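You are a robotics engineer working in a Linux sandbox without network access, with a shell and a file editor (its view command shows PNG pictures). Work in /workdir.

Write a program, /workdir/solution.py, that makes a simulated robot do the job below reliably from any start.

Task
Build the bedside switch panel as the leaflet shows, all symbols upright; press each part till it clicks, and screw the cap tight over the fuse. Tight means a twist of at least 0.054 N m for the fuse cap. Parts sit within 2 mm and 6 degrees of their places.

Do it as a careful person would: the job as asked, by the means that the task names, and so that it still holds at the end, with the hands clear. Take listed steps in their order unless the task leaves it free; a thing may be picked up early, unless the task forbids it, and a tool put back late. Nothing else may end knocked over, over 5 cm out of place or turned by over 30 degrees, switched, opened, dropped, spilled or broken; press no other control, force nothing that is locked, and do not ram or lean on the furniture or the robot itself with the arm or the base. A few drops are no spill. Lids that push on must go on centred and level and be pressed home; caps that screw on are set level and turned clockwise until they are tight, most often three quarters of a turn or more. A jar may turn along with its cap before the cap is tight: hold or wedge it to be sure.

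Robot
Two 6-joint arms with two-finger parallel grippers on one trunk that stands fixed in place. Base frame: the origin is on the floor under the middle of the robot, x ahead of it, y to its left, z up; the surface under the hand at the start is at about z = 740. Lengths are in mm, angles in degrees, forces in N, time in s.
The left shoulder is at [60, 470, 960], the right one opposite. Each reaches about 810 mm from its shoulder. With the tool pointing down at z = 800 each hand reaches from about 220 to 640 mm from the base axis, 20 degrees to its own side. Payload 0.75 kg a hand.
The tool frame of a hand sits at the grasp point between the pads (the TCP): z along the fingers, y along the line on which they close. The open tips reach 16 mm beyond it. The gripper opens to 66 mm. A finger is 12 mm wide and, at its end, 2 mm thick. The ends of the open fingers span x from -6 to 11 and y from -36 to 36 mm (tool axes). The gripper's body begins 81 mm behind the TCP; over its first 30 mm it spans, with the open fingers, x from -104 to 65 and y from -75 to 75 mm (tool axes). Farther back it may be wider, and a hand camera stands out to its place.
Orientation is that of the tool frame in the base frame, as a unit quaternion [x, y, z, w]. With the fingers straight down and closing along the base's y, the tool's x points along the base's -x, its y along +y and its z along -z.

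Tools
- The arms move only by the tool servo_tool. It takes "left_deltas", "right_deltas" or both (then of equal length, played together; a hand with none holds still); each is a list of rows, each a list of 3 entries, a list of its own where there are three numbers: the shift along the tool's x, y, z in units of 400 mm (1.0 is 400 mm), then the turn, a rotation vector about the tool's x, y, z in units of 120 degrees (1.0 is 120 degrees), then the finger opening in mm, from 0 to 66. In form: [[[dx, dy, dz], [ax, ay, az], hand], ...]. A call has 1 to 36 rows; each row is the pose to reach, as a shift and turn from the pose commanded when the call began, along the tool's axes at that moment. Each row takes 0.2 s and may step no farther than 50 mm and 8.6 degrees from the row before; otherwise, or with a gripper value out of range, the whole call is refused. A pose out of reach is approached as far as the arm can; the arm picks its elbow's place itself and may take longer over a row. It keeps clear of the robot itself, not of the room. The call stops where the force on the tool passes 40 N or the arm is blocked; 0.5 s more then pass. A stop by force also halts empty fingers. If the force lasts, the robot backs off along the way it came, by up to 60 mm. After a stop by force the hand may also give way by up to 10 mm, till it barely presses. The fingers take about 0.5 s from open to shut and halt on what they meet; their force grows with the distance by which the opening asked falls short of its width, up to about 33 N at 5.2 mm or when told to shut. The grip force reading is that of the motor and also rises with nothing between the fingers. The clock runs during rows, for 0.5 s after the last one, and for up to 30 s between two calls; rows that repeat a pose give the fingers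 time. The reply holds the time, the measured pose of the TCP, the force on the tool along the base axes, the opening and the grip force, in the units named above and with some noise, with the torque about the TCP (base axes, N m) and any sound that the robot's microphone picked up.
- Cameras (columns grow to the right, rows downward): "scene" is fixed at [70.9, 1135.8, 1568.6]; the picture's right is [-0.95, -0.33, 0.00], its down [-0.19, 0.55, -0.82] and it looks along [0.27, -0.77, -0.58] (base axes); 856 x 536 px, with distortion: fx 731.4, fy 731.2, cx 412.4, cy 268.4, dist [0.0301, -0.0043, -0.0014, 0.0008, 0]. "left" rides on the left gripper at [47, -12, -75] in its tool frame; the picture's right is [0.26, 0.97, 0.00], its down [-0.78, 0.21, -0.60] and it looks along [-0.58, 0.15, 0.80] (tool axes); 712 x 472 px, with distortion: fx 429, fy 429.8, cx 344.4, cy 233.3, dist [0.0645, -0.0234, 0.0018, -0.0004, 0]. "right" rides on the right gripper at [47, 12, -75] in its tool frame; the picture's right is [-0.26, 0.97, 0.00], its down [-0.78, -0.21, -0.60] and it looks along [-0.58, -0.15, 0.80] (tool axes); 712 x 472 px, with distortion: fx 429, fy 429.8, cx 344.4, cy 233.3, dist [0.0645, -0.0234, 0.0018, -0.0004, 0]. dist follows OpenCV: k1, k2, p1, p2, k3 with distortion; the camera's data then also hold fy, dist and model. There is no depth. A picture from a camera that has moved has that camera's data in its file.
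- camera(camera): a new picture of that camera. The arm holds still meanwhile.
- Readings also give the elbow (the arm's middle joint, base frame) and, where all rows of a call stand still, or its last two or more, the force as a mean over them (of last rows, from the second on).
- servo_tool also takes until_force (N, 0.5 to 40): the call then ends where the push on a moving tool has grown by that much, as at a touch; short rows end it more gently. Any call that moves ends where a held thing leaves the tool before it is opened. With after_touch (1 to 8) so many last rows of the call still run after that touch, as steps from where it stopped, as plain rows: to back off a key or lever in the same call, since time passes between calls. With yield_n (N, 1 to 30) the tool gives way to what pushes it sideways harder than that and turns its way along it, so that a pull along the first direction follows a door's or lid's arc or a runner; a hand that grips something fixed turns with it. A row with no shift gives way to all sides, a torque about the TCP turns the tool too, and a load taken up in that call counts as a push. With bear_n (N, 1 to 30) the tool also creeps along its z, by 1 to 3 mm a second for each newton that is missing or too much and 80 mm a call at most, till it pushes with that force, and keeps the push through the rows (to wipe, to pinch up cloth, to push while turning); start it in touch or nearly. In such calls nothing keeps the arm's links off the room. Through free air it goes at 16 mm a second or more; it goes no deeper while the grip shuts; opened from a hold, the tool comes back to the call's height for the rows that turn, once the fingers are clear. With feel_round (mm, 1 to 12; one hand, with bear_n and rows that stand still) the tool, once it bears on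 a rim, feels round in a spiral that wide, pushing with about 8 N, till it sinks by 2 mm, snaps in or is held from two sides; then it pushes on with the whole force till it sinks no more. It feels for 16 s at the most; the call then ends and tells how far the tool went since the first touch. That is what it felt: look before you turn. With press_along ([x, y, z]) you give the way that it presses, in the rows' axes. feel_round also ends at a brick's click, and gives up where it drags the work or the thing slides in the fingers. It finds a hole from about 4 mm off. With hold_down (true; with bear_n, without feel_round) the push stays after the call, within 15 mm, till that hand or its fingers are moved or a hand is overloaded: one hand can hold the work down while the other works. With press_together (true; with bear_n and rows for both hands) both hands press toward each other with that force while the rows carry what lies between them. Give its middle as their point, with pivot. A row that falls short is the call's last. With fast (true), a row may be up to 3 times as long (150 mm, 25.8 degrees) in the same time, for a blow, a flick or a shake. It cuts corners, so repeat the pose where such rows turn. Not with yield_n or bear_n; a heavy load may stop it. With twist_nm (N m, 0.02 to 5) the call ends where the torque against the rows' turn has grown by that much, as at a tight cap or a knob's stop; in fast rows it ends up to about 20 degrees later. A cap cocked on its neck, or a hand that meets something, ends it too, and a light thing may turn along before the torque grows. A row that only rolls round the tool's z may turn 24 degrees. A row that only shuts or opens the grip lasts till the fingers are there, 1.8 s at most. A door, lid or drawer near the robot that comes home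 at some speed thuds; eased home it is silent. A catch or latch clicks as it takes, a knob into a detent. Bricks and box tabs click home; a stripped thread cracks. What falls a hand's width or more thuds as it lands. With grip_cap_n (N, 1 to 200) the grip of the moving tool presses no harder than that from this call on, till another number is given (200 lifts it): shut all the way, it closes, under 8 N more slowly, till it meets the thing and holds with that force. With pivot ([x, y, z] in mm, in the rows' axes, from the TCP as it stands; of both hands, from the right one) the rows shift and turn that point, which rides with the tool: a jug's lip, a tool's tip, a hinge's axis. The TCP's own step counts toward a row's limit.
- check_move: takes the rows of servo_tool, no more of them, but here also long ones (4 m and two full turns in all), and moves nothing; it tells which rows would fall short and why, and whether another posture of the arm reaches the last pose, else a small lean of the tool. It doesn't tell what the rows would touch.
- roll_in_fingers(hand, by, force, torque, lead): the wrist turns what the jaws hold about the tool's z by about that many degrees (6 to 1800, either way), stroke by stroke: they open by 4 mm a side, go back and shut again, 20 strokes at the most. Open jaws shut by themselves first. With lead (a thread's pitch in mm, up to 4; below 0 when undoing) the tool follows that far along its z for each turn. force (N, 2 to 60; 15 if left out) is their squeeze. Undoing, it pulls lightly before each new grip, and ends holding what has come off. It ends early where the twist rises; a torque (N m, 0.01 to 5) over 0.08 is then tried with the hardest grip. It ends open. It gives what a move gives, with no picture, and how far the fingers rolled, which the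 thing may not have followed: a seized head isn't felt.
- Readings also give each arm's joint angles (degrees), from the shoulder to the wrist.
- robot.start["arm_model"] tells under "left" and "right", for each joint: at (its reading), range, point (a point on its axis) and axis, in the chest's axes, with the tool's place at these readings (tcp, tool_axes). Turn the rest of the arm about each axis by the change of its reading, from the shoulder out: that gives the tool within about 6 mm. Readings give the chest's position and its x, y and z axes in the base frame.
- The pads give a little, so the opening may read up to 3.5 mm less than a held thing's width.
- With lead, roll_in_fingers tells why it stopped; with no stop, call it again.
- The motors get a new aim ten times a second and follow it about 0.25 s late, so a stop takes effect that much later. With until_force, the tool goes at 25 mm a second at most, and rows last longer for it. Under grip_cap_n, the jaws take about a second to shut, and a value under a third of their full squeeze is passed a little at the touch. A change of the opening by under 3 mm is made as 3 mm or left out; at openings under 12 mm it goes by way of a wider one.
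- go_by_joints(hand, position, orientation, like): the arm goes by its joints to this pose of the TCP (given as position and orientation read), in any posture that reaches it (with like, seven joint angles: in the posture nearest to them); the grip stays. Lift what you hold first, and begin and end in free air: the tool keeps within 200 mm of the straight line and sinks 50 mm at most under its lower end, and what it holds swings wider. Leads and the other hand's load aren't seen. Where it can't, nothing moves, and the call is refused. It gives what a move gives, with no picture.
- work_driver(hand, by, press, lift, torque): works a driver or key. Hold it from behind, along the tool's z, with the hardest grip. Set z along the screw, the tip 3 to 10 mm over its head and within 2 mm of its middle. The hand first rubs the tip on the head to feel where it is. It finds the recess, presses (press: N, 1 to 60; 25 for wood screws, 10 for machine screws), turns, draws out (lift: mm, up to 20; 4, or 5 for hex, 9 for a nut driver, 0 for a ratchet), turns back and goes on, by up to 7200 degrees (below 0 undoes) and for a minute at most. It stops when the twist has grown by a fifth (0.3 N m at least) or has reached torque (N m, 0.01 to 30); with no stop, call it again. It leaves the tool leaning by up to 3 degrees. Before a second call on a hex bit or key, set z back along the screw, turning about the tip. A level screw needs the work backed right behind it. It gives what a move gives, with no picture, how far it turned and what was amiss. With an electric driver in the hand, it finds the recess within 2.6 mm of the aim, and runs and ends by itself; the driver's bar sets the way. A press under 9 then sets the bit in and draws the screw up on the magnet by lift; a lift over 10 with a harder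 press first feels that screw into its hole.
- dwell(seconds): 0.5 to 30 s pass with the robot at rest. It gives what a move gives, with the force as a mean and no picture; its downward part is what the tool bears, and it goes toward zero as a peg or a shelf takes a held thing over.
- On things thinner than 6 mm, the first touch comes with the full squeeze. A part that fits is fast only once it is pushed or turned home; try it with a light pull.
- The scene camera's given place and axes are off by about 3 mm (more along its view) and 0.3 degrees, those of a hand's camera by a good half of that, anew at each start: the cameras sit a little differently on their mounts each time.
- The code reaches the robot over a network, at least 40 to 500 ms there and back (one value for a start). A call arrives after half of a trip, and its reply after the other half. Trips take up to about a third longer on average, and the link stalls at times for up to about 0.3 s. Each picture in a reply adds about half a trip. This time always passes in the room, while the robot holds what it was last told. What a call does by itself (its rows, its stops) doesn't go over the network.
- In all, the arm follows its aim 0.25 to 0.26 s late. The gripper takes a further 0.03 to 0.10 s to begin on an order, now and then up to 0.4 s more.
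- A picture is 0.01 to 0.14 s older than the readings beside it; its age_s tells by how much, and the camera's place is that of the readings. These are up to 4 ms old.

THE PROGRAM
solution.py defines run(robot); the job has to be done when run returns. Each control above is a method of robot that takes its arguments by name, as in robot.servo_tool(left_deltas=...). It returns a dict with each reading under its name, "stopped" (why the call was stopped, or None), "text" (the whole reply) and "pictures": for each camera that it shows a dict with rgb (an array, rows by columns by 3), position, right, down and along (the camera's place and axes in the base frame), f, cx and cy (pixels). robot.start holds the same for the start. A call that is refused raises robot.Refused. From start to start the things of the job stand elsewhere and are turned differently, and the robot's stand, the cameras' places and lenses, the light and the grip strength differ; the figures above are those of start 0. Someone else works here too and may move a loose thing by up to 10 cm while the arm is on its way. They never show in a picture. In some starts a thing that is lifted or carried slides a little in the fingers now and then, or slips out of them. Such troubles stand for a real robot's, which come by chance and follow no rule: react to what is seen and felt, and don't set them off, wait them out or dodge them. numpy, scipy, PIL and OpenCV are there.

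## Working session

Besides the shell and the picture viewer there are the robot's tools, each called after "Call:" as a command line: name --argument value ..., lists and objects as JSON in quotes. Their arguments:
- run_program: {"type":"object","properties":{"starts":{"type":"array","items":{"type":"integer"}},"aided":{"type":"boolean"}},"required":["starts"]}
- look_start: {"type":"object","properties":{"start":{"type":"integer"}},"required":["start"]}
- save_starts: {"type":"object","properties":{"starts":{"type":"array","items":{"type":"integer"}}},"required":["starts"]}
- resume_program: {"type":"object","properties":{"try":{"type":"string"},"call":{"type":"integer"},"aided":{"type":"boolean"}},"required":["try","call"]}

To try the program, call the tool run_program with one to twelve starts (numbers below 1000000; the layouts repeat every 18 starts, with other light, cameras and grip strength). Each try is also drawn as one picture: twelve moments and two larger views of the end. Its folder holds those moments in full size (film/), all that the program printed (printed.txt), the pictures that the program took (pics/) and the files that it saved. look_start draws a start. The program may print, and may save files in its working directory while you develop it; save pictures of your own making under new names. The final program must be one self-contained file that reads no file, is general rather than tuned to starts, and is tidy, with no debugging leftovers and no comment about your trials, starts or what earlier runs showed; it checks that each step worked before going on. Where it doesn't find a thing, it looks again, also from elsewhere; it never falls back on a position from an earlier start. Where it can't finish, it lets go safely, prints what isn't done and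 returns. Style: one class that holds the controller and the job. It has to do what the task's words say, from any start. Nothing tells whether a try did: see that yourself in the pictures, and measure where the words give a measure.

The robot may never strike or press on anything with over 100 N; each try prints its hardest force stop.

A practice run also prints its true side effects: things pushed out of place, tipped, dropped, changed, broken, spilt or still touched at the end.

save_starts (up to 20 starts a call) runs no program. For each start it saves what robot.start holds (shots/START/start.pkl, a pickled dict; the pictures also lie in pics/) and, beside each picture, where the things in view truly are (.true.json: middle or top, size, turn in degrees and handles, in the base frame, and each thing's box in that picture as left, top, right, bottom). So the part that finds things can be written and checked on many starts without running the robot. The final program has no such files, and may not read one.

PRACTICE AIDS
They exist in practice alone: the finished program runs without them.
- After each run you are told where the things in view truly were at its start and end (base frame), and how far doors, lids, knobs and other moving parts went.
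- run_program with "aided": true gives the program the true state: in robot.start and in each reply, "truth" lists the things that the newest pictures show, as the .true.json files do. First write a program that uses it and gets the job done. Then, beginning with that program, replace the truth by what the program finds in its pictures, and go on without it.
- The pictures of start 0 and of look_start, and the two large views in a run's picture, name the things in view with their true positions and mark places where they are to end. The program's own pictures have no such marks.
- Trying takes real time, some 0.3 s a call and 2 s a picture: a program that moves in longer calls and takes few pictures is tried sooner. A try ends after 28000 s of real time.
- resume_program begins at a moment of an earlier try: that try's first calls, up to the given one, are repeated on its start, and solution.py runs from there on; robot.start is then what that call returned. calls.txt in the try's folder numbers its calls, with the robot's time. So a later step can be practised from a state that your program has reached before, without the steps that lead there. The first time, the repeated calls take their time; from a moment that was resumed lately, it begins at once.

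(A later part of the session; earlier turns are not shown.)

```bash
cd /workdir && ls && wc -l src/*.py && grep -n "STAGES" -r src | head -20
```

```text
C004.pkl
C005.pkl
__pycache__
aimv.py
an1.py
an10.py
an11.py
an12.py
an13.py
an14.py
an15.py
an16.py
an17.py
an18.py
an19.py
an2.py
an20.py
an21.py
an22.py
an23.py
an24.py
an25.py
an26.py
an27.py
an28.py
an29.py
an3.py
an30.py
an31.py
an32.py
an33.py
an34.py
an35.py
an36.py
an37.py
an38.py
an39.py
an3b.py
an4.py
an40.py
an41.py
an42.py
an43.py
an44.py
an45.py
an46.py
an47.py
an48.py
an49.py
an5.py
an50.py
an51.py
an52.py
an53.py
an54.py
an55.py
an56.py
an57.py
an58.py
an59.py
an6.py
an60.py
an61.py
an62.py
an63.py
an64.py
an65.py
an66.py
an67.py
an68.py
an69.py
an7.py
an70.py
an8.py
an9.py
cal10.pkl
cov.py
crop.py
dev.py
devwrap.py
e1.py
e2.py
e3.py
e4.py
e5.py
e6.py
e7.py
e8.py
ed.py
exp.py
exp2.py
final_088.py
fit0.py
kin.py
lg.sh
log.txt
mk.py
mont.py
mount.pkl
off.py
p1.py
p2.py
pics
q.pkl
runs
s1.py
s2.py
sdrop.py
shots
show.py
sm.py
snd.py
solution.py
src
src_bak_040
src_bak_045
src_bak_055
src_bak_063
src_bak_068
src_bak_070
src_bak_073
src_bak_076
src_bak_082
src_bak_085
src_bak_087
src_bak_092
start0
t.py
tr.py
truth.py
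v
vis0.py
   190 src/a_geometry.py
   282 src/b_shapes.py
   129 src/c_optics.py
    30 src/d_0init.py
   148 src/d_motion.py
    59 src/e_look.py
    62 src/f_fit.py
    59 src/g_calibrate.py
   217 src/h_search.py
    67 src/i_map.py
   144 src/j_plan.py
   408 src/k_handle.py
   391 src/l_job.py
  2186 total
src/b_shapes.py:263:STAGES = {'frame': (22, [9], [1]), 'module': (44, [37, 24], [17, 10]), 'cover': (28, [19, 14], [11]),
src/l_job.py:54:        hover, stages, depths = STAGES.get(kind, STAGES['module'])
```

```bash
cd /workdir && cat src/b_shapes.py
```

```text
# ---------------------------------------------------------------- shapes: unions of convex solids


def outline(width, length, corner=0.0, at=(0, 0)):
    """Corners of a rectangle, cut off by this much."""
    return [(at[0] + sx * (width / 2 - dx), at[1] + sy * (length / 2 - dy))
            for sx in (-1, 1) for sy in (-1, 1) for dx, dy in {(corner, 0), (0, corner)}]


def circle(radius, at=(0, 0)):
    angle = np.arange(12) * np.pi / 6
    return np.add(at, 1.02 * radius * np.c_[np.cos(angle), np.sin(angle)])


def prism(points, *levels):
    return np.array([(x, y, z) for x, y in points for z in levels], float)


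def box(x, y, z):
    return prism([(a, b) for a in x for b in y], *z)


def walls(width, length, corner, inner_x, inner_y, z):
    """Four solids round a rectangular hole."""
    outer = outline(width, length, corner)
    ends = [[p for p in outer if p[0] * s > 0] + [(s * inner_x, -length / 2), (s * inner_x, length / 2)]
            for s in (-1, 1)]
    return [prism(end, *z) for end in ends] + \
           [box((-inner_x, inner_x), (s * inner_y, s * length / 2), z) for s in (-1, 1)]


def make_shape(*groups, step=2.5):
    """A shape from (colour, solid, ...) groups: its planes, its corners and points along its edges."""
    solids = [(colour, solid) for colour, *members in groups for solid in members]
    planes, edges = np.tile([0, 0, 1e-6, -1.0], (len(solids), 14, 1)), []
    for k, (_, corners) in enumerate(solids):
        hull = ConvexHull(corners)
        own = hull.equations[np.unique(hull.equations.round(3), axis=0, return_index=True)[1]]
        planes[k, :len(own)] = own
        for i, j in zip(*np.nonzero(hull.neighbors > np.arange(len(hull.simplices))[:, None])):
            first, second = hull.equations[[i, hull.neighbors[i, j]], :3]
            start, end = corners[np.delete(hull.simplices[i], j)]
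            if first @ second < 0.999 and norm(end - start) > 1.2:
                count = max(1, int(norm(end - start) / step))
                edges += [(start + (end - start) * (n + 0.5) / count, (end - start) / norm(end - start), first, second)
                          for n in range(count)]
    points, along, first, second = np.moveaxis(np.array(edges), 1, 0)
    filled = sum(depth_in(planes, points + 0.2 * way) > 0.001
                 for way in (first - second, second - first, first + second))
    keep = filled % 2 == 0  # an outer or an inner edge, not a mere joint between two solids
    corners = np.vstack([solid for _, solid in solids])
    return Record(solids=solids, planes=planes, corners=corners, middle=(corners.min(0) + corners.max(0)) / 2,
                  radius=norm(np.ptp(corners, axis=0)) / 2, points=points[keep], along=along[keep],
                  faces=np.stack([first, second], 1)[keep])


def depth_in(planes, points):
    """How deep the points lie in the solids; below zero about how far outside."""
    return -(points @ planes[:, :, :3].reshape(-1, 3).T + planes[:, :, 3].ravel()) \
        .reshape(len(points), len(planes), -1).max(2).min(1)


def cast(planes, origins, ways, shrink=0.0):
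    """How far each ray runs till it enters each solid (inf if it does not)."""
    height = np.einsum('spk,nk->nsp', planes[..., :3], origins) + planes[..., 3] + shrink
    rate = np.einsum('spk,nk->nsp', planes[..., :3], ways) + 1e-9
    enter = np.where(rate < 0, -height / rate, 0).max(2)
    leave = np.where(rate > 0, -height / rate, np.inf).min(2)
    return np.where(enter < leave, enter, np.inf)


PITCH, ROW, FACE = 22.5, 35.0, 30.8
BASE_SWING = 120.0  # about how far from its middle the table's friction holds the base


def module_shape(width, colour, *extra):
    body = np.vstack([prism(outline(width - 6.3, 36.2), 0), prism(outline(width - 2.5, 40), 2.5, 21)])
    return make_shape(('dark', body), (colour, prism(outline(width, 44.8), 21, FACE)), *extra)


def switch_shape(colour):
    rocker = np.vstack([prism(outline(19.7, 41.8), FACE), box((-9.85, 9.85), [-20.9], [FACE + 3.9]),
                        box((-9.85, 9.85), [20.9], [FACE + 0.7])])
    return module_shape(21.8, colour, (colour, rocker))


def frame_shape():
    z = (5, 10.6)
    bars = [box((s * (x - 1), s * (x + 1)), (s * 14.5, s * 55.5), z) for s in (-1, 1) for x in (-45, -22.5, 0, 22.5)]
    arrow = prism([(-12, -58.5), (12, -58.5), (0, -72)], 10.6, 10.9)
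    lips = [box((-60, 60), (s * 65, s * 67), (0, 5)) for s in (-1, 1)]
    return make_shape(('slate', *walls(198, 148, 3, 66.5, 55.5, z), box((-66.5, 66.5), (-14.5, 14.5), z), *bars, *lips),
                      ('yellow', arrow), step=5)


def cover_shape():
    z = (4, 9.6)
    return make_shape(('gold', *walls(206, 156, 4, 68.5, 58.25, z), box((-68.5, 68.5), (-11.75, 11.75), z),
                       *walls(206, 156, 4, 99, 75, (0, 4))), step=4)


def base_shape():
    gland = apply(shift(0, -74, 31) @ turn('x', 90), prism(circle(11), 0, 13))
    return make_shape(('brown', prism(outline(216, 172, 2), 0, 15.5)), ('black', gland),
                      ('cream', *walls(198, 148, 3, 95, 70, (15.5, 52)), box((-95, 95), (-70, 70), (15.5, 19))), step=6)


SHAPES = {
    'base': base_shape(), 'frame': frame_shape(), 'cover': cover_shape(),
    'block': make_shape(('wood', prism(outline(64, 112), 0, 10)), step=5),
    'light': switch_shape('white'), 'lamp': switch_shape('grey'), 'cooling': switch_shape('blue'),
    'privacy': switch_shape('red'), 'housekeeping': switch_shape('green'),
    'charger': module_shape(21.8, 'sooty'), 'socket': module_shape(44.5, 'white'),
    'holder': module_shape(21.8, 'yellow', ('yellow', prism(circle(5.5), FACE, 36))),
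    'regulator': module_shape(44.5, 'white', ('white', prism(circle(3), FACE, 42))),
    'knob': make_shape(('steel', prism(circle(11.5), 0, 15)), step=1.5),
    'cap': make_shape(('black', prism(circle(8.6), 0, 19)), step=1.5),
    'fuse': make_shape(('steel', prism(circle(2.55), 0, 5), prism(circle(2.3), 1, 24), prism(circle(2.55), 20, 25)),
                       step=1.2),
}
BULK = make_shape(('cream', prism(outline(212, 162), 0, 75)), step=50)  # the room that the built panel takes
HALO = make_shape(('cream', prism(circle(60), 0, 2)), step=50)  # the room that is kept free round a part

ROCKERS = ('light', 'lamp', 'cooling', 'privacy', 'housekeeping')
NARROW = ROCKERS + ('charger', 'holder')
WIDE, ROUND, PLATES = ('socket', 'regulator'), ('knob', 'cap', 'fuse'), ('frame', 'cover')
MODULES, FLOORS = NARROW + WIDE, PLATES + ('block',)
SMALL = MODULES + ('knob', 'cap')


def new_thing(kind, seat=None, pose=None):
    """pose: where it is believed to be; checked: seen from near by; known: its face has been read."""
    return Record(kind=kind, shape=SHAPES[kind], seat=seat, pose=pose, checked=False, known=False, fallen=False,
                  fitted=False)


def top(kind):
    """How high a kind of part is at its middle."""
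    return SHAPES[kind].corners[:, 2].max() - 1.6 * (kind in ROCKERS)


def centre(thing):
    return apply(thing.pose, thing.shape.middle)[0]


def facing_up(thing):
    """A thing's pose; a round one's spun so that its x points up if it lies."""
    return thing.pose @ turn('z', np.degrees(np.arctan2(thing.pose[2, 1], thing.pose[2, 0])) * (thing.kind in ROUND))


def resting(shape, tilt):
    """The pose in which a shape, tilted so, lies on a level top, centred over the origin."""
    return shift(*-apply(tilt, shape.middle)[0, :2], -apply(tilt, shape.corners)[:, 2].min()) @ tilt


def symmetries(thing):
    """The turns that leave a small part's outline as it is."""
    if thing.kind in ROUND:
        return shift(*thing.shape.middle) @ turn('y', np.array([0, 180])) @ shift(*-thing.shape.middle)
    return turn('z', np.arange(0, 360, 90 if thing.kind in WIDE else 180))


def rests(thing, odd=False):
    """The ways in which a thing may be lying; odd adds those after a fall."""
    tilts = [np.eye(4)]
    if thing.kind in NARROW + ('knob', 'cap') or odd and thing.kind in WIDE + ROUND:
        tilts.append(turn('y', -90 if thing.kind in ROUND else -86))
    if odd and thing.kind in MODULES:
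        tilts += [turn('x', 86), turn('x', 180)]
    if thing.kind == 'knob':
        tilts.append(turn('y', -35))
    return [resting(thing.shape, tilt) for tilt in tilts]


def top_view(shape, pose, xs, ys):
    """Height and solid number of a shape's top over a grid; the height is -inf beside it."""
    origins = np.stack(np.meshgrid(xs, ys, [2000.0], indexing='ij'), -1).reshape(-1, 3)
    hits = cast(shape.planes, apply(inv(pose), origins), np.tile(-pose[2, :3], (len(origins), 1)))
    return (2000 - hits.min(1)).reshape(len(xs), -1), hits.argmin(1).reshape(len(xs), -1)


def overlap(first, second):
    """Whether two things would share their room."""
    return any(depth_in(b.shape.planes, apply(inv(b.pose) @ a.pose, (a.shape.middle + a.shape.corners) / 2)).max() > 0
               for a, b in ((first, second), (second, first)) if a.shape.radius < 2.5 * b.shape.radius)


def hides(thing, points, eye):
    """Which of some points a thing hides from an eye."""
    points, eye = apply(inv(thing.pose), points), apply(inv(thing.pose), eye)
    return np.isfinite(cast(thing.shape.planes, points, unit(eye - points))).any(1)


def inside(point, thing, margin):
    """Whether a point lies over the outline of a level thing."""
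    return (abs(apply(inv(thing.pose), point)[0, :2]) < thing.shape.corners[:, :2].max(0) + margin).all()


# Bars by which the plates can be held: their turn, distance from the middle, width, places along them, greatest lean.
WINDOWS = (-33.75, -11.25, 11.25, 33.75)
BARS = {'frame': [(0, 0, 29, WINDOWS, 24), (0, 64.75, 18.5, WINDOWS, 24), (90, 82.75, 32.5, (-30, 30), 36)],
        'cover': [(0, 0, 23.5, WINDOWS, 36), (0, 68.1, 19.75, WINDOWS, 36), (90, 85.75, 34.5, (-26, 26), 36)]}


def grips(kind):
    """Ways to hold a part: the tool's pose on it, the width between the fingers, and whether it can be fitted so."""
    ways = []
    if kind == 'base':
        for side, along, bearing, lean in product(range(4), range(-78, 79, 13), (0, 180), (0, -18, 18, 33)):
            if abs(along) < (80, 55)[side % 2] and (side or abs(along) > 25):
                tip = [along, (-72, -97)[side % 2], 38]
                ways.append((turn('z', 90 * side) @ tool_at(tip, bearing, lean), 4, False))
    elif kind in PLATES:
        for spin, across, width, alongs, steepest in BARS[kind]:
            for side, along, bearing, lean in product((1, -1)[:1 + (across > 0)], alongs, (0, 180), range(-36, 37, 12)):
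                tip = [along + (1 if bearing else -1) * (1 + lean / 10), side * across,
                       (4.5 if kind == 'frame' else 5.8) + max(0, abs(lean) - 12) / 12]
                if abs(lean) <= steepest:
                    ways.append((turn('z', spin) @ tool_at(tip, bearing, lean), width, abs(lean) < 30))
    elif kind in MODULES:
        for spin, tilt, bearing in product((0, 90), (0, 10, 20, 30, 41, 46, 65, 86, 110, 131, 135, 180), (0, 180)):
            for sign in (1, -1)[:1 + (0 < tilt < 180)]:
                height, beyond = (26 + tilt / 12, 2) if tilt <= 30 else (26, 3 if tilt % 90 < 60 else 5)
                height -= 3 * (60 < tilt < 120)  # so that the fingers don't stand out past the face
                width = 21.8 if spin and kind in NARROW else 44.8
                if tilt > 120:  # by its body, since it may lie on its face
                    height, width = 11, width - (2.5 if spin else 4.8)
                pose = shift(z=height) @ turn('z', spin) @ turn('y', sign * tilt) @ tool_at(-beyond * Z, bearing)
                ways.append((pose, width, not spin and tilt <= 30))
        for spin, bearing, lean in product(range(0, 360, 90), (90, 270), (0, -20, 20, -35, 35)):  # from face to foot
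            pose = shift(z=top(kind) / 2) @ turn('z', spin) @ turn('y', 90)
            beyond = -8 if spin % 180 or kind in WIDE else 3
            ways.append((pose @ tool_at(-beyond * Z, bearing, lean), top(kind), False))
    else:
        width, _, length = np.ptp(SHAPES[kind].corners, axis=0) / [1.02, 1, 1]
        height, steepest = {'knob': (8.5, 25), 'cap': (11, 0), 'fuse': (21, 49)}[kind]
        for spin, tilt, beyond in product(range(0, 360, 30), (0, 12, 25, 41, 49, 68, 90, 131, 139, 180), (4, 1.5)):
            for sign in (1, -1)[:1 + (0 < tilt < 180)]:
                pose = shift(z=height if tilt <= 90 else length - height) @ turn('z', spin) @ turn('y', sign * tilt)
                ways.append((pose @ tool_at(-beyond * Z, 0), width, tilt <= steepest and (beyond > 2 or tilt > 40)))
        for bearing, lean in product((90, 270), (0, -20, 20, -32, 32, -44, 44)):
            ways.append((shift(z=length / 2) @ turn('y', 90) @ tool_at(-Z, bearing, lean), length, False))
        for tilt in (41, 45) if kind == 'fuse' else ():  # where it lies, by the corners of the fingers
            ways.append((shift(-1.3, 0, 22.5) @ turn('y', tilt) @ tool_at(0 * Z, 180) @ shift(x=-7), width, True))
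    poses, widths, fits = map(np.array, zip(*ways))
    hidden = (poses[:, 2, 0] + 0.4).clip(0) * 3 * (kind == 'fuse')  # it shows best to a camera that is leant down
    return Record(poses=poses, widths=widths, fits=fits, hidden=hidden)


# ---------------------------------------------------------------- the leaflet


def slot(column, row, above=0.0):
    return shift((column - 2.5) * PITCH, row * ROW, 36.6 + above)


LEAFLET = [('frame', shift(z=47)), ('light', slot(0, 1)), ('light', slot(1, 1)), ('lamp', slot(2, 1)),
           ('cooling', slot(3, 1)), ('regulator', slot(4.5, 1)), ('socket', slot(0.5, -1)), ('charger', slot(2, -1)),
           ('privacy', slot(3, -1)), ('housekeeping', slot(4, -1)), ('holder', slot(5, -1)), ('cover', shift(z=53.6)),
           ('fuse', slot(5, -1, 22)), ('cap', slot(5, -1, 31.7)), ('knob', slot(4.5, 1, 32))]

# Heights over its seat: at which a part is looked at, at which it is lined up, and to which it must then sink.
STAGES = {'frame': (22, [9], [1]), 'module': (44, [37, 24], [17, 10]), 'cover': (28, [19, 14], [11]),
          'fuse': (24, [17], [11, 8.5, 6, 2]), 'cap': (26, [18, 8], [4]), 'knob': (24, [14], [6, 2])}
# Where it is aimed, try by try: toward the shoulder, since a touch drives the hand outward, and across that.
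AIMS = [(1.2, 0), (1.8, -0.5), (2, 0.5), (0.3, 0), (1, -1.2), (1, 1.2), (2.7, -1), (2.7, 1),
        (1.5, 0), (3, 0), (0, -1), (0, 1), (1.8, -2), (1.8, 2), (-0.8, 0), (1.5, -0.5)]
# The forces down and across with which it is wiggled where it catches.
WIGGLES = {'module': [(6, 4), (6, 6)], 'fuse': [(2, 4), (3, 5)], 'cap': [(2, 4), (6, 4), (6, 4)],
           'knob': [(2, 4), (3, 6), (6, 5)]}

# What tells a part and which way is up: how its marks stand out in tone, their radius, and their places.
# On a coloured face, where glare can turn dark print light, any fine pattern counts.
DARKER, BLUER, YELLOWER, PATTERN = -Z, 3 * Y, -Y, 0 * Z
MARKS = {'light': (YELLOWER, 3, [(0, 7.8, 32.4)]), 'lamp': (DARKER, 3, [(0, 10, 32.4)]),
         'cooling': (PATTERN, 3, [(0, 7.3, 32.4)]), 'privacy': (PATTERN, 5.5, [(0, 7.5, 32.4)]),
         'housekeeping': (PATTERN, 5, [(0, 7.5, 32.4)]), 'holder': (PATTERN, 2.5, [(0, -15.5, FACE)]),
         'charger': (BLUER, 1.7, [(-3, 12.3, FACE), (3, 12.3, FACE)]),
         'socket': (DARKER, 2.2, [(0, 12.5, FACE), (-9.6, -9, FACE), (9.6, -9, FACE)]),
         'regulator': (DARKER, 1.5, [(0, 17.9, FACE), (13.7, 11.5, FACE), (17.6, -3.1, FACE)]),
         'knob': (DARKER, 2.5, [(0, 0, 0)]), 'cap': (DARKER, 3.5, [(0, 0, 0)])}
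```

```bash
cd /workdir && cat src/l_job.py
```

```text
    # ------------------------------------------------------------ fitting the parts

    def see_panel(self, pictures, part, strict=True):
        """Takes the panel's pose from pictures in which a part hides some of it. False if too little shows."""
        fit = self.fit(self.panel, pictures, NEAR, others=[part], reach=7)
        shown = fit.count >= 60 and fit.share >= 0.5
        if strict and fit.count >= 60 and not shown:
            self.panel.checked = False
            raise Setback('the panel is not as it was')
        self.seen = fit.pose if shown else self.panel.pose
        self.panel.pose = shift(*self.seen[:2, 3], TABLE) @ turn('z', heading(self.seen))
        return shown

    def peek(self, hand, picture):
        """Looks at the panel from aside, past a held part that hides it in a picture, and comes back."""
        held, start = self.arms[hand].held, self.tool(hand)
        moves = np.array([shift(*move) for move in product(range(-120, 121, 60), range(-120, 121, 60), (30, 70))])
        moves = np.vstack([moves[np.isfinite(self.effort(hand, moves @ start))], shift(z=20)[None]])
        shown = [len(self.seen_edges(picture, move @ self.camera(picture), self.panel, self.panel.pose,
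                                     [Record(shape=held.shape, pose=move @ held.pose)])) for move in moves]
        self.travel(hand, moves[np.argmax(np.minimum(shown, 150) - norm(moves[:, :3, 3], axis=1) / 4)] @ start)
        self.see_panel([self.snap(hand)], held)
        self.travel(hand, start)

    def choose_seat(self, hand):
        """The pose on the panel that suits the arm best for the held part; for the cap, one that leaves it a turn."""
        arm = self.arms[hand]
        seats = self.seats(arm.held, np.eye(4))
        poses = self.panel.pose @ seats @ arm.grip
        q = self.angles(hand, poses)
        way = abs(q[:, 5] - 120 * SIDE[hand]) / 50 if arm.held.kind == 'cap' else abs(q - arm.q).sum(-1) / 1000
        cost = np.nan_to_num(self.effort(hand, poses) + way, nan=np.inf, posinf=np.inf)
        if not np.isfinite(cost.min()):
            raise Setback('its seat is out of reach')
        return seats[cost.argmin()]

    def sink(self, hand, tool):
        """Lowers the held part gently to a pose, wiggling it if it catches. False if it stays above."""
        self.slide(hand, tool, step=1.5, push=0)
        for down, across in WIGGLES.get(self.arms[hand].held.kind, WIGGLES['module']):
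            above = self.miss(hand, tool)[2]
            if above > 2.7 and down > 3:
                self.wiggle(hand, tool, down, across)
            elif above > 2.7:
                self.wiggle(hand, shift(z=above - 0.5) @ tool, down, across)
                self.slide(hand, tool, step=1.5, push=0)
        return self.miss(hand, tool)[2] <= 2.7

    def enter(self, hand, seat):
        """Lowers the held part into its seat, anew if it catches, and presses it in if the grip is fit for that.
        Gives the tool's pose for the seat."""
        arm, snaps = self.arms[hand], self.snaps
        kind, taken = arm.held.kind, arm.grip
        hover, stages, depths = STAGES.get(kind, STAGES['module'])
        firm = kind not in ('cover', 'fuse', 'cap') and norm(taken[:2, 3]) < 50
        self.travel(hand, shift(z=hover) @ self.panel.pose @ seat @ taken)
        inward = unit((shoulder(hand) - centre(arm.held)) * [1, 1, 0])
        for count, (near, aside) in enumerate(AIMS[:None if kind in ROUND else 8]):
            picture = self.check_hold(hand, None if count % 3 == 2 else taken)
            if arm.grip[2, 2] > -0.55:
                raise Setback('it has turned too far in the fingers')
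            if not self.see_panel([picture], arm.held, strict=False):
                self.peek(hand, picture)
            tool = self.seen @ seat @ arm.grip
            aim = shift(*(near * inward + aside * np.cross(Z, inward))) @ tool
            if all(self.settle(hand, shift(z=height) @ aim, 0.6, 3, step=4) and self.miss(hand, aim)[2] < height + 3
                   for height in stages) and all(self.sink(hand, shift(z=height) @ aim) for height in depths):
                tool = shift(*self.miss(hand, tool)[:2] / 2) @ tool
                if not firm or self.snaps > snaps or self.press(hand, tool, 22) < 5 or self.snaps > snaps:
                    return tool
            self.slide(hand, shift(z=hover - self.miss(hand, aim)[2]) @ self.tool(hand), step=10)
        raise Setback('it does not go in')

    def press(self, hand, tool, limit, rise=5):
        """Presses down toward a pose, harder and harder up to a force, till something clicks. Gives the gap left."""
        arm, snaps = self.arms[hand], self.snaps
        for push in range(2, 60, rise):
            if not self.slide(hand, tool, push=-push * Z, step=4):
                return self.miss(hand, tool)[2]
            if self.snaps > snaps or not 0.4 * push - 4 < arm.force[2] < limit:
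                break
        gap = self.miss(hand, tool)[2]
        self.follow(hand, [arm.q] * 4, push=-np.linspace(0.7 * push, 1, 4)[:, None] * Z)
        return gap

    def point_at(self, hand, point):
        """Brings shut fingers over a point of the panel, if need be the other hand's. Gives the hand and its pose."""
        bearings, leans = (grid.ravel() for grid in np.meshgrid(np.arange(0, 360, 15), (0, -12, 12, 25)))
        for hand, panel in ((hand, self.seen), (self.other(hand), self.panel.pose)):
            poses = shift(z=7 * np.sin(np.radians(abs(leans)))) @ tool_at(apply(panel, point)[0], bearings, leans)
            cost = self.effort(hand, poses) + abs(self.angles(hand, poses) - self.arms[hand].q).sum(-1) / 300
            if np.isfinite(cost).any():
                tool = poses[np.nanargmin(cost + abs(leans) / 20)]
                self.travel(hand, shift(z=26) @ tool, 0)
                self.settle(hand, shift(z=14) @ tool, 1.2, 2, step=7)
                return hand, tool
        raise Setback('that is out of reach')

    def press_on(self, hand, point, limit=40, rise=5, wiggles=(4, 6, 8)):
        """Presses on a point of the panel, wiggling what stands too high there. Gives the gap left."""
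        snaps, (hand, tool) = self.snaps, self.point_at(hand, point)
        self.slide(hand, tool, step=3, push=-2 * Z)
        for across in wiggles:
            if self.miss(hand, tool)[2] > 6:
                self.wiggle(hand, shift(z=5) @ tool, 5, across)
        gap = self.miss(hand, tool)[2]
        if gap <= 6 and self.snaps == snaps:
            gap = self.press(hand, tool, limit, rise)
        self.slide(hand, shift(z=35) @ tool, step=15)
        return gap

    def press_home(self, hand, thing, tries):
        """Presses on a part that stands in its seat till something clicks. False if it stands too high for that."""
        snaps = self.snaps
        for x, rise in ((0, 5), (0, 13), (45, 13), (-45, 13), (0, 22))[:tries]:
            point = apply(thing.seat, np.array([x * (thing.kind in PLATES), 0, top(thing.kind)]))[0]
            if self.snaps == snaps and self.press_on(hand, point, 40, rise, (4, 6, 8) * (thing.kind not in PLATES)) > 6:
                return False
        return True

    def misfit(self, plate, panel):
        """Three points on top of a plate, in the panel's frame, and how far each is from where it belongs."""
        points = prism([(0, 0), (-50, 0), (50, 0)], top(plate.kind))
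        lying, seats = inv(panel) @ plate.pose, self.seats(plate, np.eye(4))
        at = apply(lying, points)
        return at, at - apply(seats[apart(seats, lying)[1].argmin()], points)

    def square_up(self, hand, plate):
        """Looks how a plate lies on the panel and drags it with the fingertips till it has sunk into its seat."""
        plate.fallen = True
        for drags in range(7):
            pictures = self.find_aloft(plate, hand, plate.pose)
            if not pictures:
                break
            self.see_panel(pictures, plate, strict=False)
            at, off = self.misfit(plate, self.seen)
            aside, sunk = norm(off[:, :2], axis=1), off[:, 2].max() < 3.5
            if sunk and aside.max() < 2 + 0.8 * drags:  # little of the base shows under a plate
                return
            if aside.max() > 15:
                break
            k = np.argmax(aside + [0.7, 0, 0])
            way = -self.seen[:3, :3] @ (off[k] * [1, 1, 0])
            finger, tool = self.point_at(hand, at[k])
            self.slide(finger, tool, step=3, push=-3 * Z)
            tool = shift(*way + 2.5 * (not sunk) * unit(way)) @ self.tool(finger)
            self.slide(finger, tool, step=0.6, push=4 * (unit(way) - Z))
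            self.slide(finger, shift(z=35) @ self.tool(finger), step=15)
        raise Setback('it lies askew')

    def loose(self):
        """How many of the fitted parts have not clicked, or have sprung loose again."""
        return sum(part.fitted and part.kind not in ('fuse', 'cap') for part in self.parts) + self.pops - self.snaps

    def secure(self):
        """Presses on the fitted parts in turn, the likeliest first, till none is loose."""
        fitted = [part for part in self.parts if part.fitted]
        for thing in fitted[-1:] + fitted[:1] + fitted[-2:0:-1]:
            above = [part for part in fitted if norm(part.seat[:2, 3] - thing.seat[:2, 3]) < 1][-1]
            if self.loose() > 0 and above.kind != 'fuse':
                self.press_home(self.nearer_hand((self.panel.pose @ thing.seat)[:3, 3]), above, 2)

    def rolls(self, hand, tool, way):
        """Poses in which the tool goes round the cap's neck as far as the wrist can; way 1 is clockwise."""
        neck = (self.panel.pose @ self.part('cap').seat)[:3, 3]
        poses = shift(*neck) @ turn('z', -way * np.arange(6, 300, 6)) @ shift(*-neck) @ tool
        return poses[np.minimum.accumulate(np.minimum(self.room(hand, poses) + 4,
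                                                      150 - abs(self.angles(hand, poses)[:, 5]))
                                           + 20 * (np.arange(len(poses)) < 3)) > 0]

    def take_cap_anew(self, hand, way):
        """Lets go of the cap on its neck, turns the wrist against the way and takes the cap again."""
        cap = self.part('cap')
        self.fingers(hand, 34)
        for stage in ('turn', 'centre'):
            self.see_panel([self.snap(hand)], cap)
            tool = tool_at((self.seen @ cap.seat)[:3, 3] + 8 * Z, heading(self.tool(hand)))
            cap.pose = self.panel.pose @ cap.seat
            self.settle(hand, tool, 0.6, 3, step=5)
            if stage == 'turn':
                self.follow(hand, self.angles(hand, np.vstack([tool[None], self.rolls(hand, tool, -way)])))
        if self.fingers(hand, 0) < 10:
            cap.fallen, cap.checked = True, False
            self.release(hand, 66)
            raise Setback('it is not on its neck')
        return tool

    def turn_cap(self, hand, tool, way, most):
        """Turns the cap on its neck by so many degrees, or till it stands firm against two grips running.
        Gives the angle."""
        arm, twists, firm = self.arms[hand], [], 0
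        for _ in range(12):
            poses, width, begun = self.rolls(hand, tool, way), arm.width, len(twists)
            for k in range(0, len(poses) - 1, 2):
                pair = shift(z=-way * k / 40) @ poses[k:k + 2]
                free = self.follow(hand, self.angles(hand, pair), push=-3 * Z) and arm.width > width - 1.5
                twists.append(way * arm.twist)
                if not free or len(twists) > max(8, begun + 2) and np.mean(twists[-3:]) > np.median(twists) + 0.06:
                    firm += 1
                    break
                if 12 * len(twists) > most:
                    return most
            else:
                firm = 0
            if firm == 2:
                break
            tool = self.take_cap_anew(hand, way)
        return 12 * len(twists)

    def screw(self, hand, tool):
        """Screws the cap, which stands on its neck, tight, and feels whether it has come down."""
        arm = self.arms[hand]
        cap, arm.held = arm.held, None
        angle = self.turn_cap(hand, shift(z=3.8) @ tool, 1, 1500)
        self.release(hand, 30)
        cap.pose = self.panel.pose @ cap.seat
        if abs(self.press_on(hand, apply(cap.seat, 19 * Z)[0], 5)) > 2.2:
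            self.slide(hand, shift(z=-45) @ self.tool(hand), 34, step=6)
            self.turn_cap(hand, self.take_cap_anew(hand, -1), -1, angle % 1500 + 30)
            arm.held, arm.hold, arm.grip = cap, arm.width, inv(shift(z=4) @ cap.pose) @ self.tool(hand)
            raise Setback('it does not take the thread')

    def fuse_is_in(self, hand):
        """Looks whether the fuse stands in its holder: it is light and grey, its holder yellow and the hole dark."""
        fuse = self.part('fuse')
        fuse.pose = self.panel.pose @ fuse.seat
        for view in ((0, -15), (-30, 10), (30, 20)):
            for picture in self.views(hand, centre(fuse), 150, [view]):
                self.see_panel([picture], fuse)
                pixels = project(picture, self.camera(picture), apply(self.seen @ fuse.seat, prism(circle(1), 20, 25)))
                tone = sample(np.float32(picture.tone), pixels[None])[0]
                if ((tone[:, 1] > -0.25) & (tone[:, 2] > -0.6)).mean() > 0.25:
                    return True
        fuse.fallen, fuse.checked = True, False
        return False

    def insert(self, thing, hand):
        """Fits the held part."""
        arm, snaps = self.arms[hand], self.snaps
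        tool = self.enter(hand, self.choose_seat(hand))
        if thing.kind == 'cap':
            self.screw(hand, tool)
        else:
            self.release(hand, arm.width + 9)
        if thing.kind == 'fuse' and not self.fuse_is_in(hand):
            raise Setback('it is not in its holder')
        if self.snaps == snaps and thing.kind not in ('fuse', 'cap'):
            self.finish(thing, hand)
        self.count_in(thing, True)

    def finish(self, thing, hand):
        """Presses home a part that lies at its seat."""
        if thing.kind in PLATES:
            self.square_up(hand, thing)
        self.count_in(thing, True)
        if not self.press_home(hand, thing, 5):
            self.count_in(thing, False)
            raise Setback('it does not go down')

    def count_in(self, thing, fitted):
        """Counts a part that is at its seat as one with the panel, or as loose."""
        thing.pose, thing.fitted, thing.fallen, thing.checked = self.panel.pose @ thing.seat, fitted, not fitted, False
        added = [(colour, apply(part.seat, solid))
                 for part in self.parts if part.fitted for colour, solid in part.shape.solids]
        self.panel.shape = make_shape(*SHAPES['base'].solids, *added, step=4)

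    def install(self, thing):
        """Takes a part from where it lies to its seat, changing the grip on the table as often as need be."""
        if thing.fitted:
            return
        if not self.moored:
            self.bring_base()
        if thing.kind == 'fuse' and thing.fallen and thing.pose is not None and not thing.checked \
                and apart(thing.pose, self.panel.pose @ thing.seat)[0] < 35 and self.fuse_is_in('right'):
            return self.count_in(thing, True)
        for other in self.parts:
            lost = other.pose is None or other.fallen and (not other.checked or self.setbacks in DOUBTS)
            if lost and (other is thing or thing.kind in PLATES and not other.fitted):
                self.relocate(other)
        if thing.kind in PLATES and norm(self.misfit(thing, self.panel.pose)[1][:, :2], axis=1).max() < 12:
            return self.finish(thing, self.nearer_hand(centre(thing)))
        self.unload(thing)
        for _ in range(10):
            plan = self.take(thing, lambda: self.plan(thing))
            if plan.spot is None:
                return self.insert(thing, plan.hand)
            self.put(plan.hand, plan.spot)
        raise Setback('no grip leads to its seat')

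    # ------------------------------------------------------------ the job

    def find_big(self, big, pictures):
        """Finds the big parts by their colours and calibrates roughly on them, by turns, since each helps the other.
        A place at which no edges bear a part out is passed over in the next turn."""
        refuted = []
        for _ in range(3):
            for thing in big:
                thing.pose = next((pose for _, pose in self.search(thing, pictures, (380, 700, -560, 560))
                                   if all(apart(pose, other)[0] > 40 for other in refuted)), None)
            found = [thing for thing in big if thing.pose is not None]
            good, _ = self.calibrate_by(pictures, found, rough=True)
            refuted = [thing.pose for thing in found if not any(sighting.thing is thing for sighting in good)]
        if refuted or len(found) < len(big):
            raise Setback('the big parts are not all to be seen')

    def prepare(self):
        """Surveys the table, calibrates both arms on the big parts and finds the small ones."""
        big, skew = [self.panel, self.part('frame'), self.part('cover')], (0, 25, -25)[self.setbacks]
        pictures = self.survey('right', skew) + self.survey('left', skew)
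        self.find_big(big, pictures)
        for hand, plate in (('left', big[1]), ('right', big[2])):
            pictures += self.views(hand, centre(plate), 235, ((-75, -10), (-25, 15), (25, -30), (75, -10)))
            pictures += self.views(hand, centre(self.panel), 270, ((0, -10),))
        for _ in range(2):
            good, share = self.calibrate_by(pictures, big)
        if share < 0.75 or min(sum(sighting.hand == hand for sighting in good) for hand in SIDE) < 6 \
                or min(sum(sighting.thing is thing for sighting in good) for thing in big) < 2:
            raise Setback('the pictures do not agree')
        self.brim = self.find_brim(pictures)
        self.find(self.part('fuse'), pictures, AREA)
        self.share_out(pictures)
        for thing, picture in product(self.parts, pictures):
            if thing.kind in WIDE and thing.pose is not None and not thing.known:
                self.read_face(thing, picture)
        for thing in self.parts:
            thing.known = thing.checked = False
        for thing in big:
            thing.checked = True
        self.carve(pictures)
        for kind in ('knob', 'cap'):
            self.track_down(self.part(kind), pictures, AREA)
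        self.carve(pictures)
        self.keep(good)

    def attempt(self, what, step, *arguments, tries=10):
        """Does a step, starting it again after a setback. False if it never worked."""
        for self.setbacks in range(tries):
            try:
                self.recover()
                step(*arguments)
                return True
            except Exception as setback:
                self.report(what, setback)
        return False

    @staticmethod
    def report(what, setback):
        print(f'{what}: {setback}')

    def recover(self):
        """Makes sure of the panel's place and empties the hands."""
        if self.moored and not self.panel.checked:
            self.relocate(self.panel)
            self.moored = self.part('frame').fitted  # a bare base is pulled back
        for hand, arm in self.arms.items():
            if arm.held:
                self.put_away(hand)
        thing, self.blocked = self.blocked, None
        if thing and thing.pose is not None:
            self.make_room(thing)

    def retire(self):
        """Takes the hands clear; from there one of them has a last look at the panel."""
        self.park('left')
        pictures = self.views('right', centre(self.panel), 400, [(0, 0)]) if self.panel.checked else []
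        if not pictures:
            self.park('right')
        elif self.fit(self.panel, pictures, NEAR, reach=7).share < 0.4:
            print('The panel does not look as it should.')

    def run(self):
        ready = bool(self.sightings) or self.attempt('survey', self.prepare, tries=3)
        ready = ready and (self.moored or self.attempt('base', self.bring_base, tries=12))
        for thing in self.parts:
            loose = self.loose()
            ready = ready and (thing.fitted or self.attempt(thing.kind, self.install, thing))
            if self.loose() > max(loose, 0):
                self.attempt('pressing what is loose', self.secure, tries=2)
        self.moored = False
        self.attempt('clearing the hands', self.retire, tries=3)
        left = [thing.kind for thing in self.parts if not thing.fitted]
        if left:
            print('Not fitted: ' + ', '.join(left))
        if self.loose() > 0:
            print('A part has not clicked home.')
        elif not left:
            print('The panel is built.')


def run(robot):
    PanelBuilder(robot).run()
```

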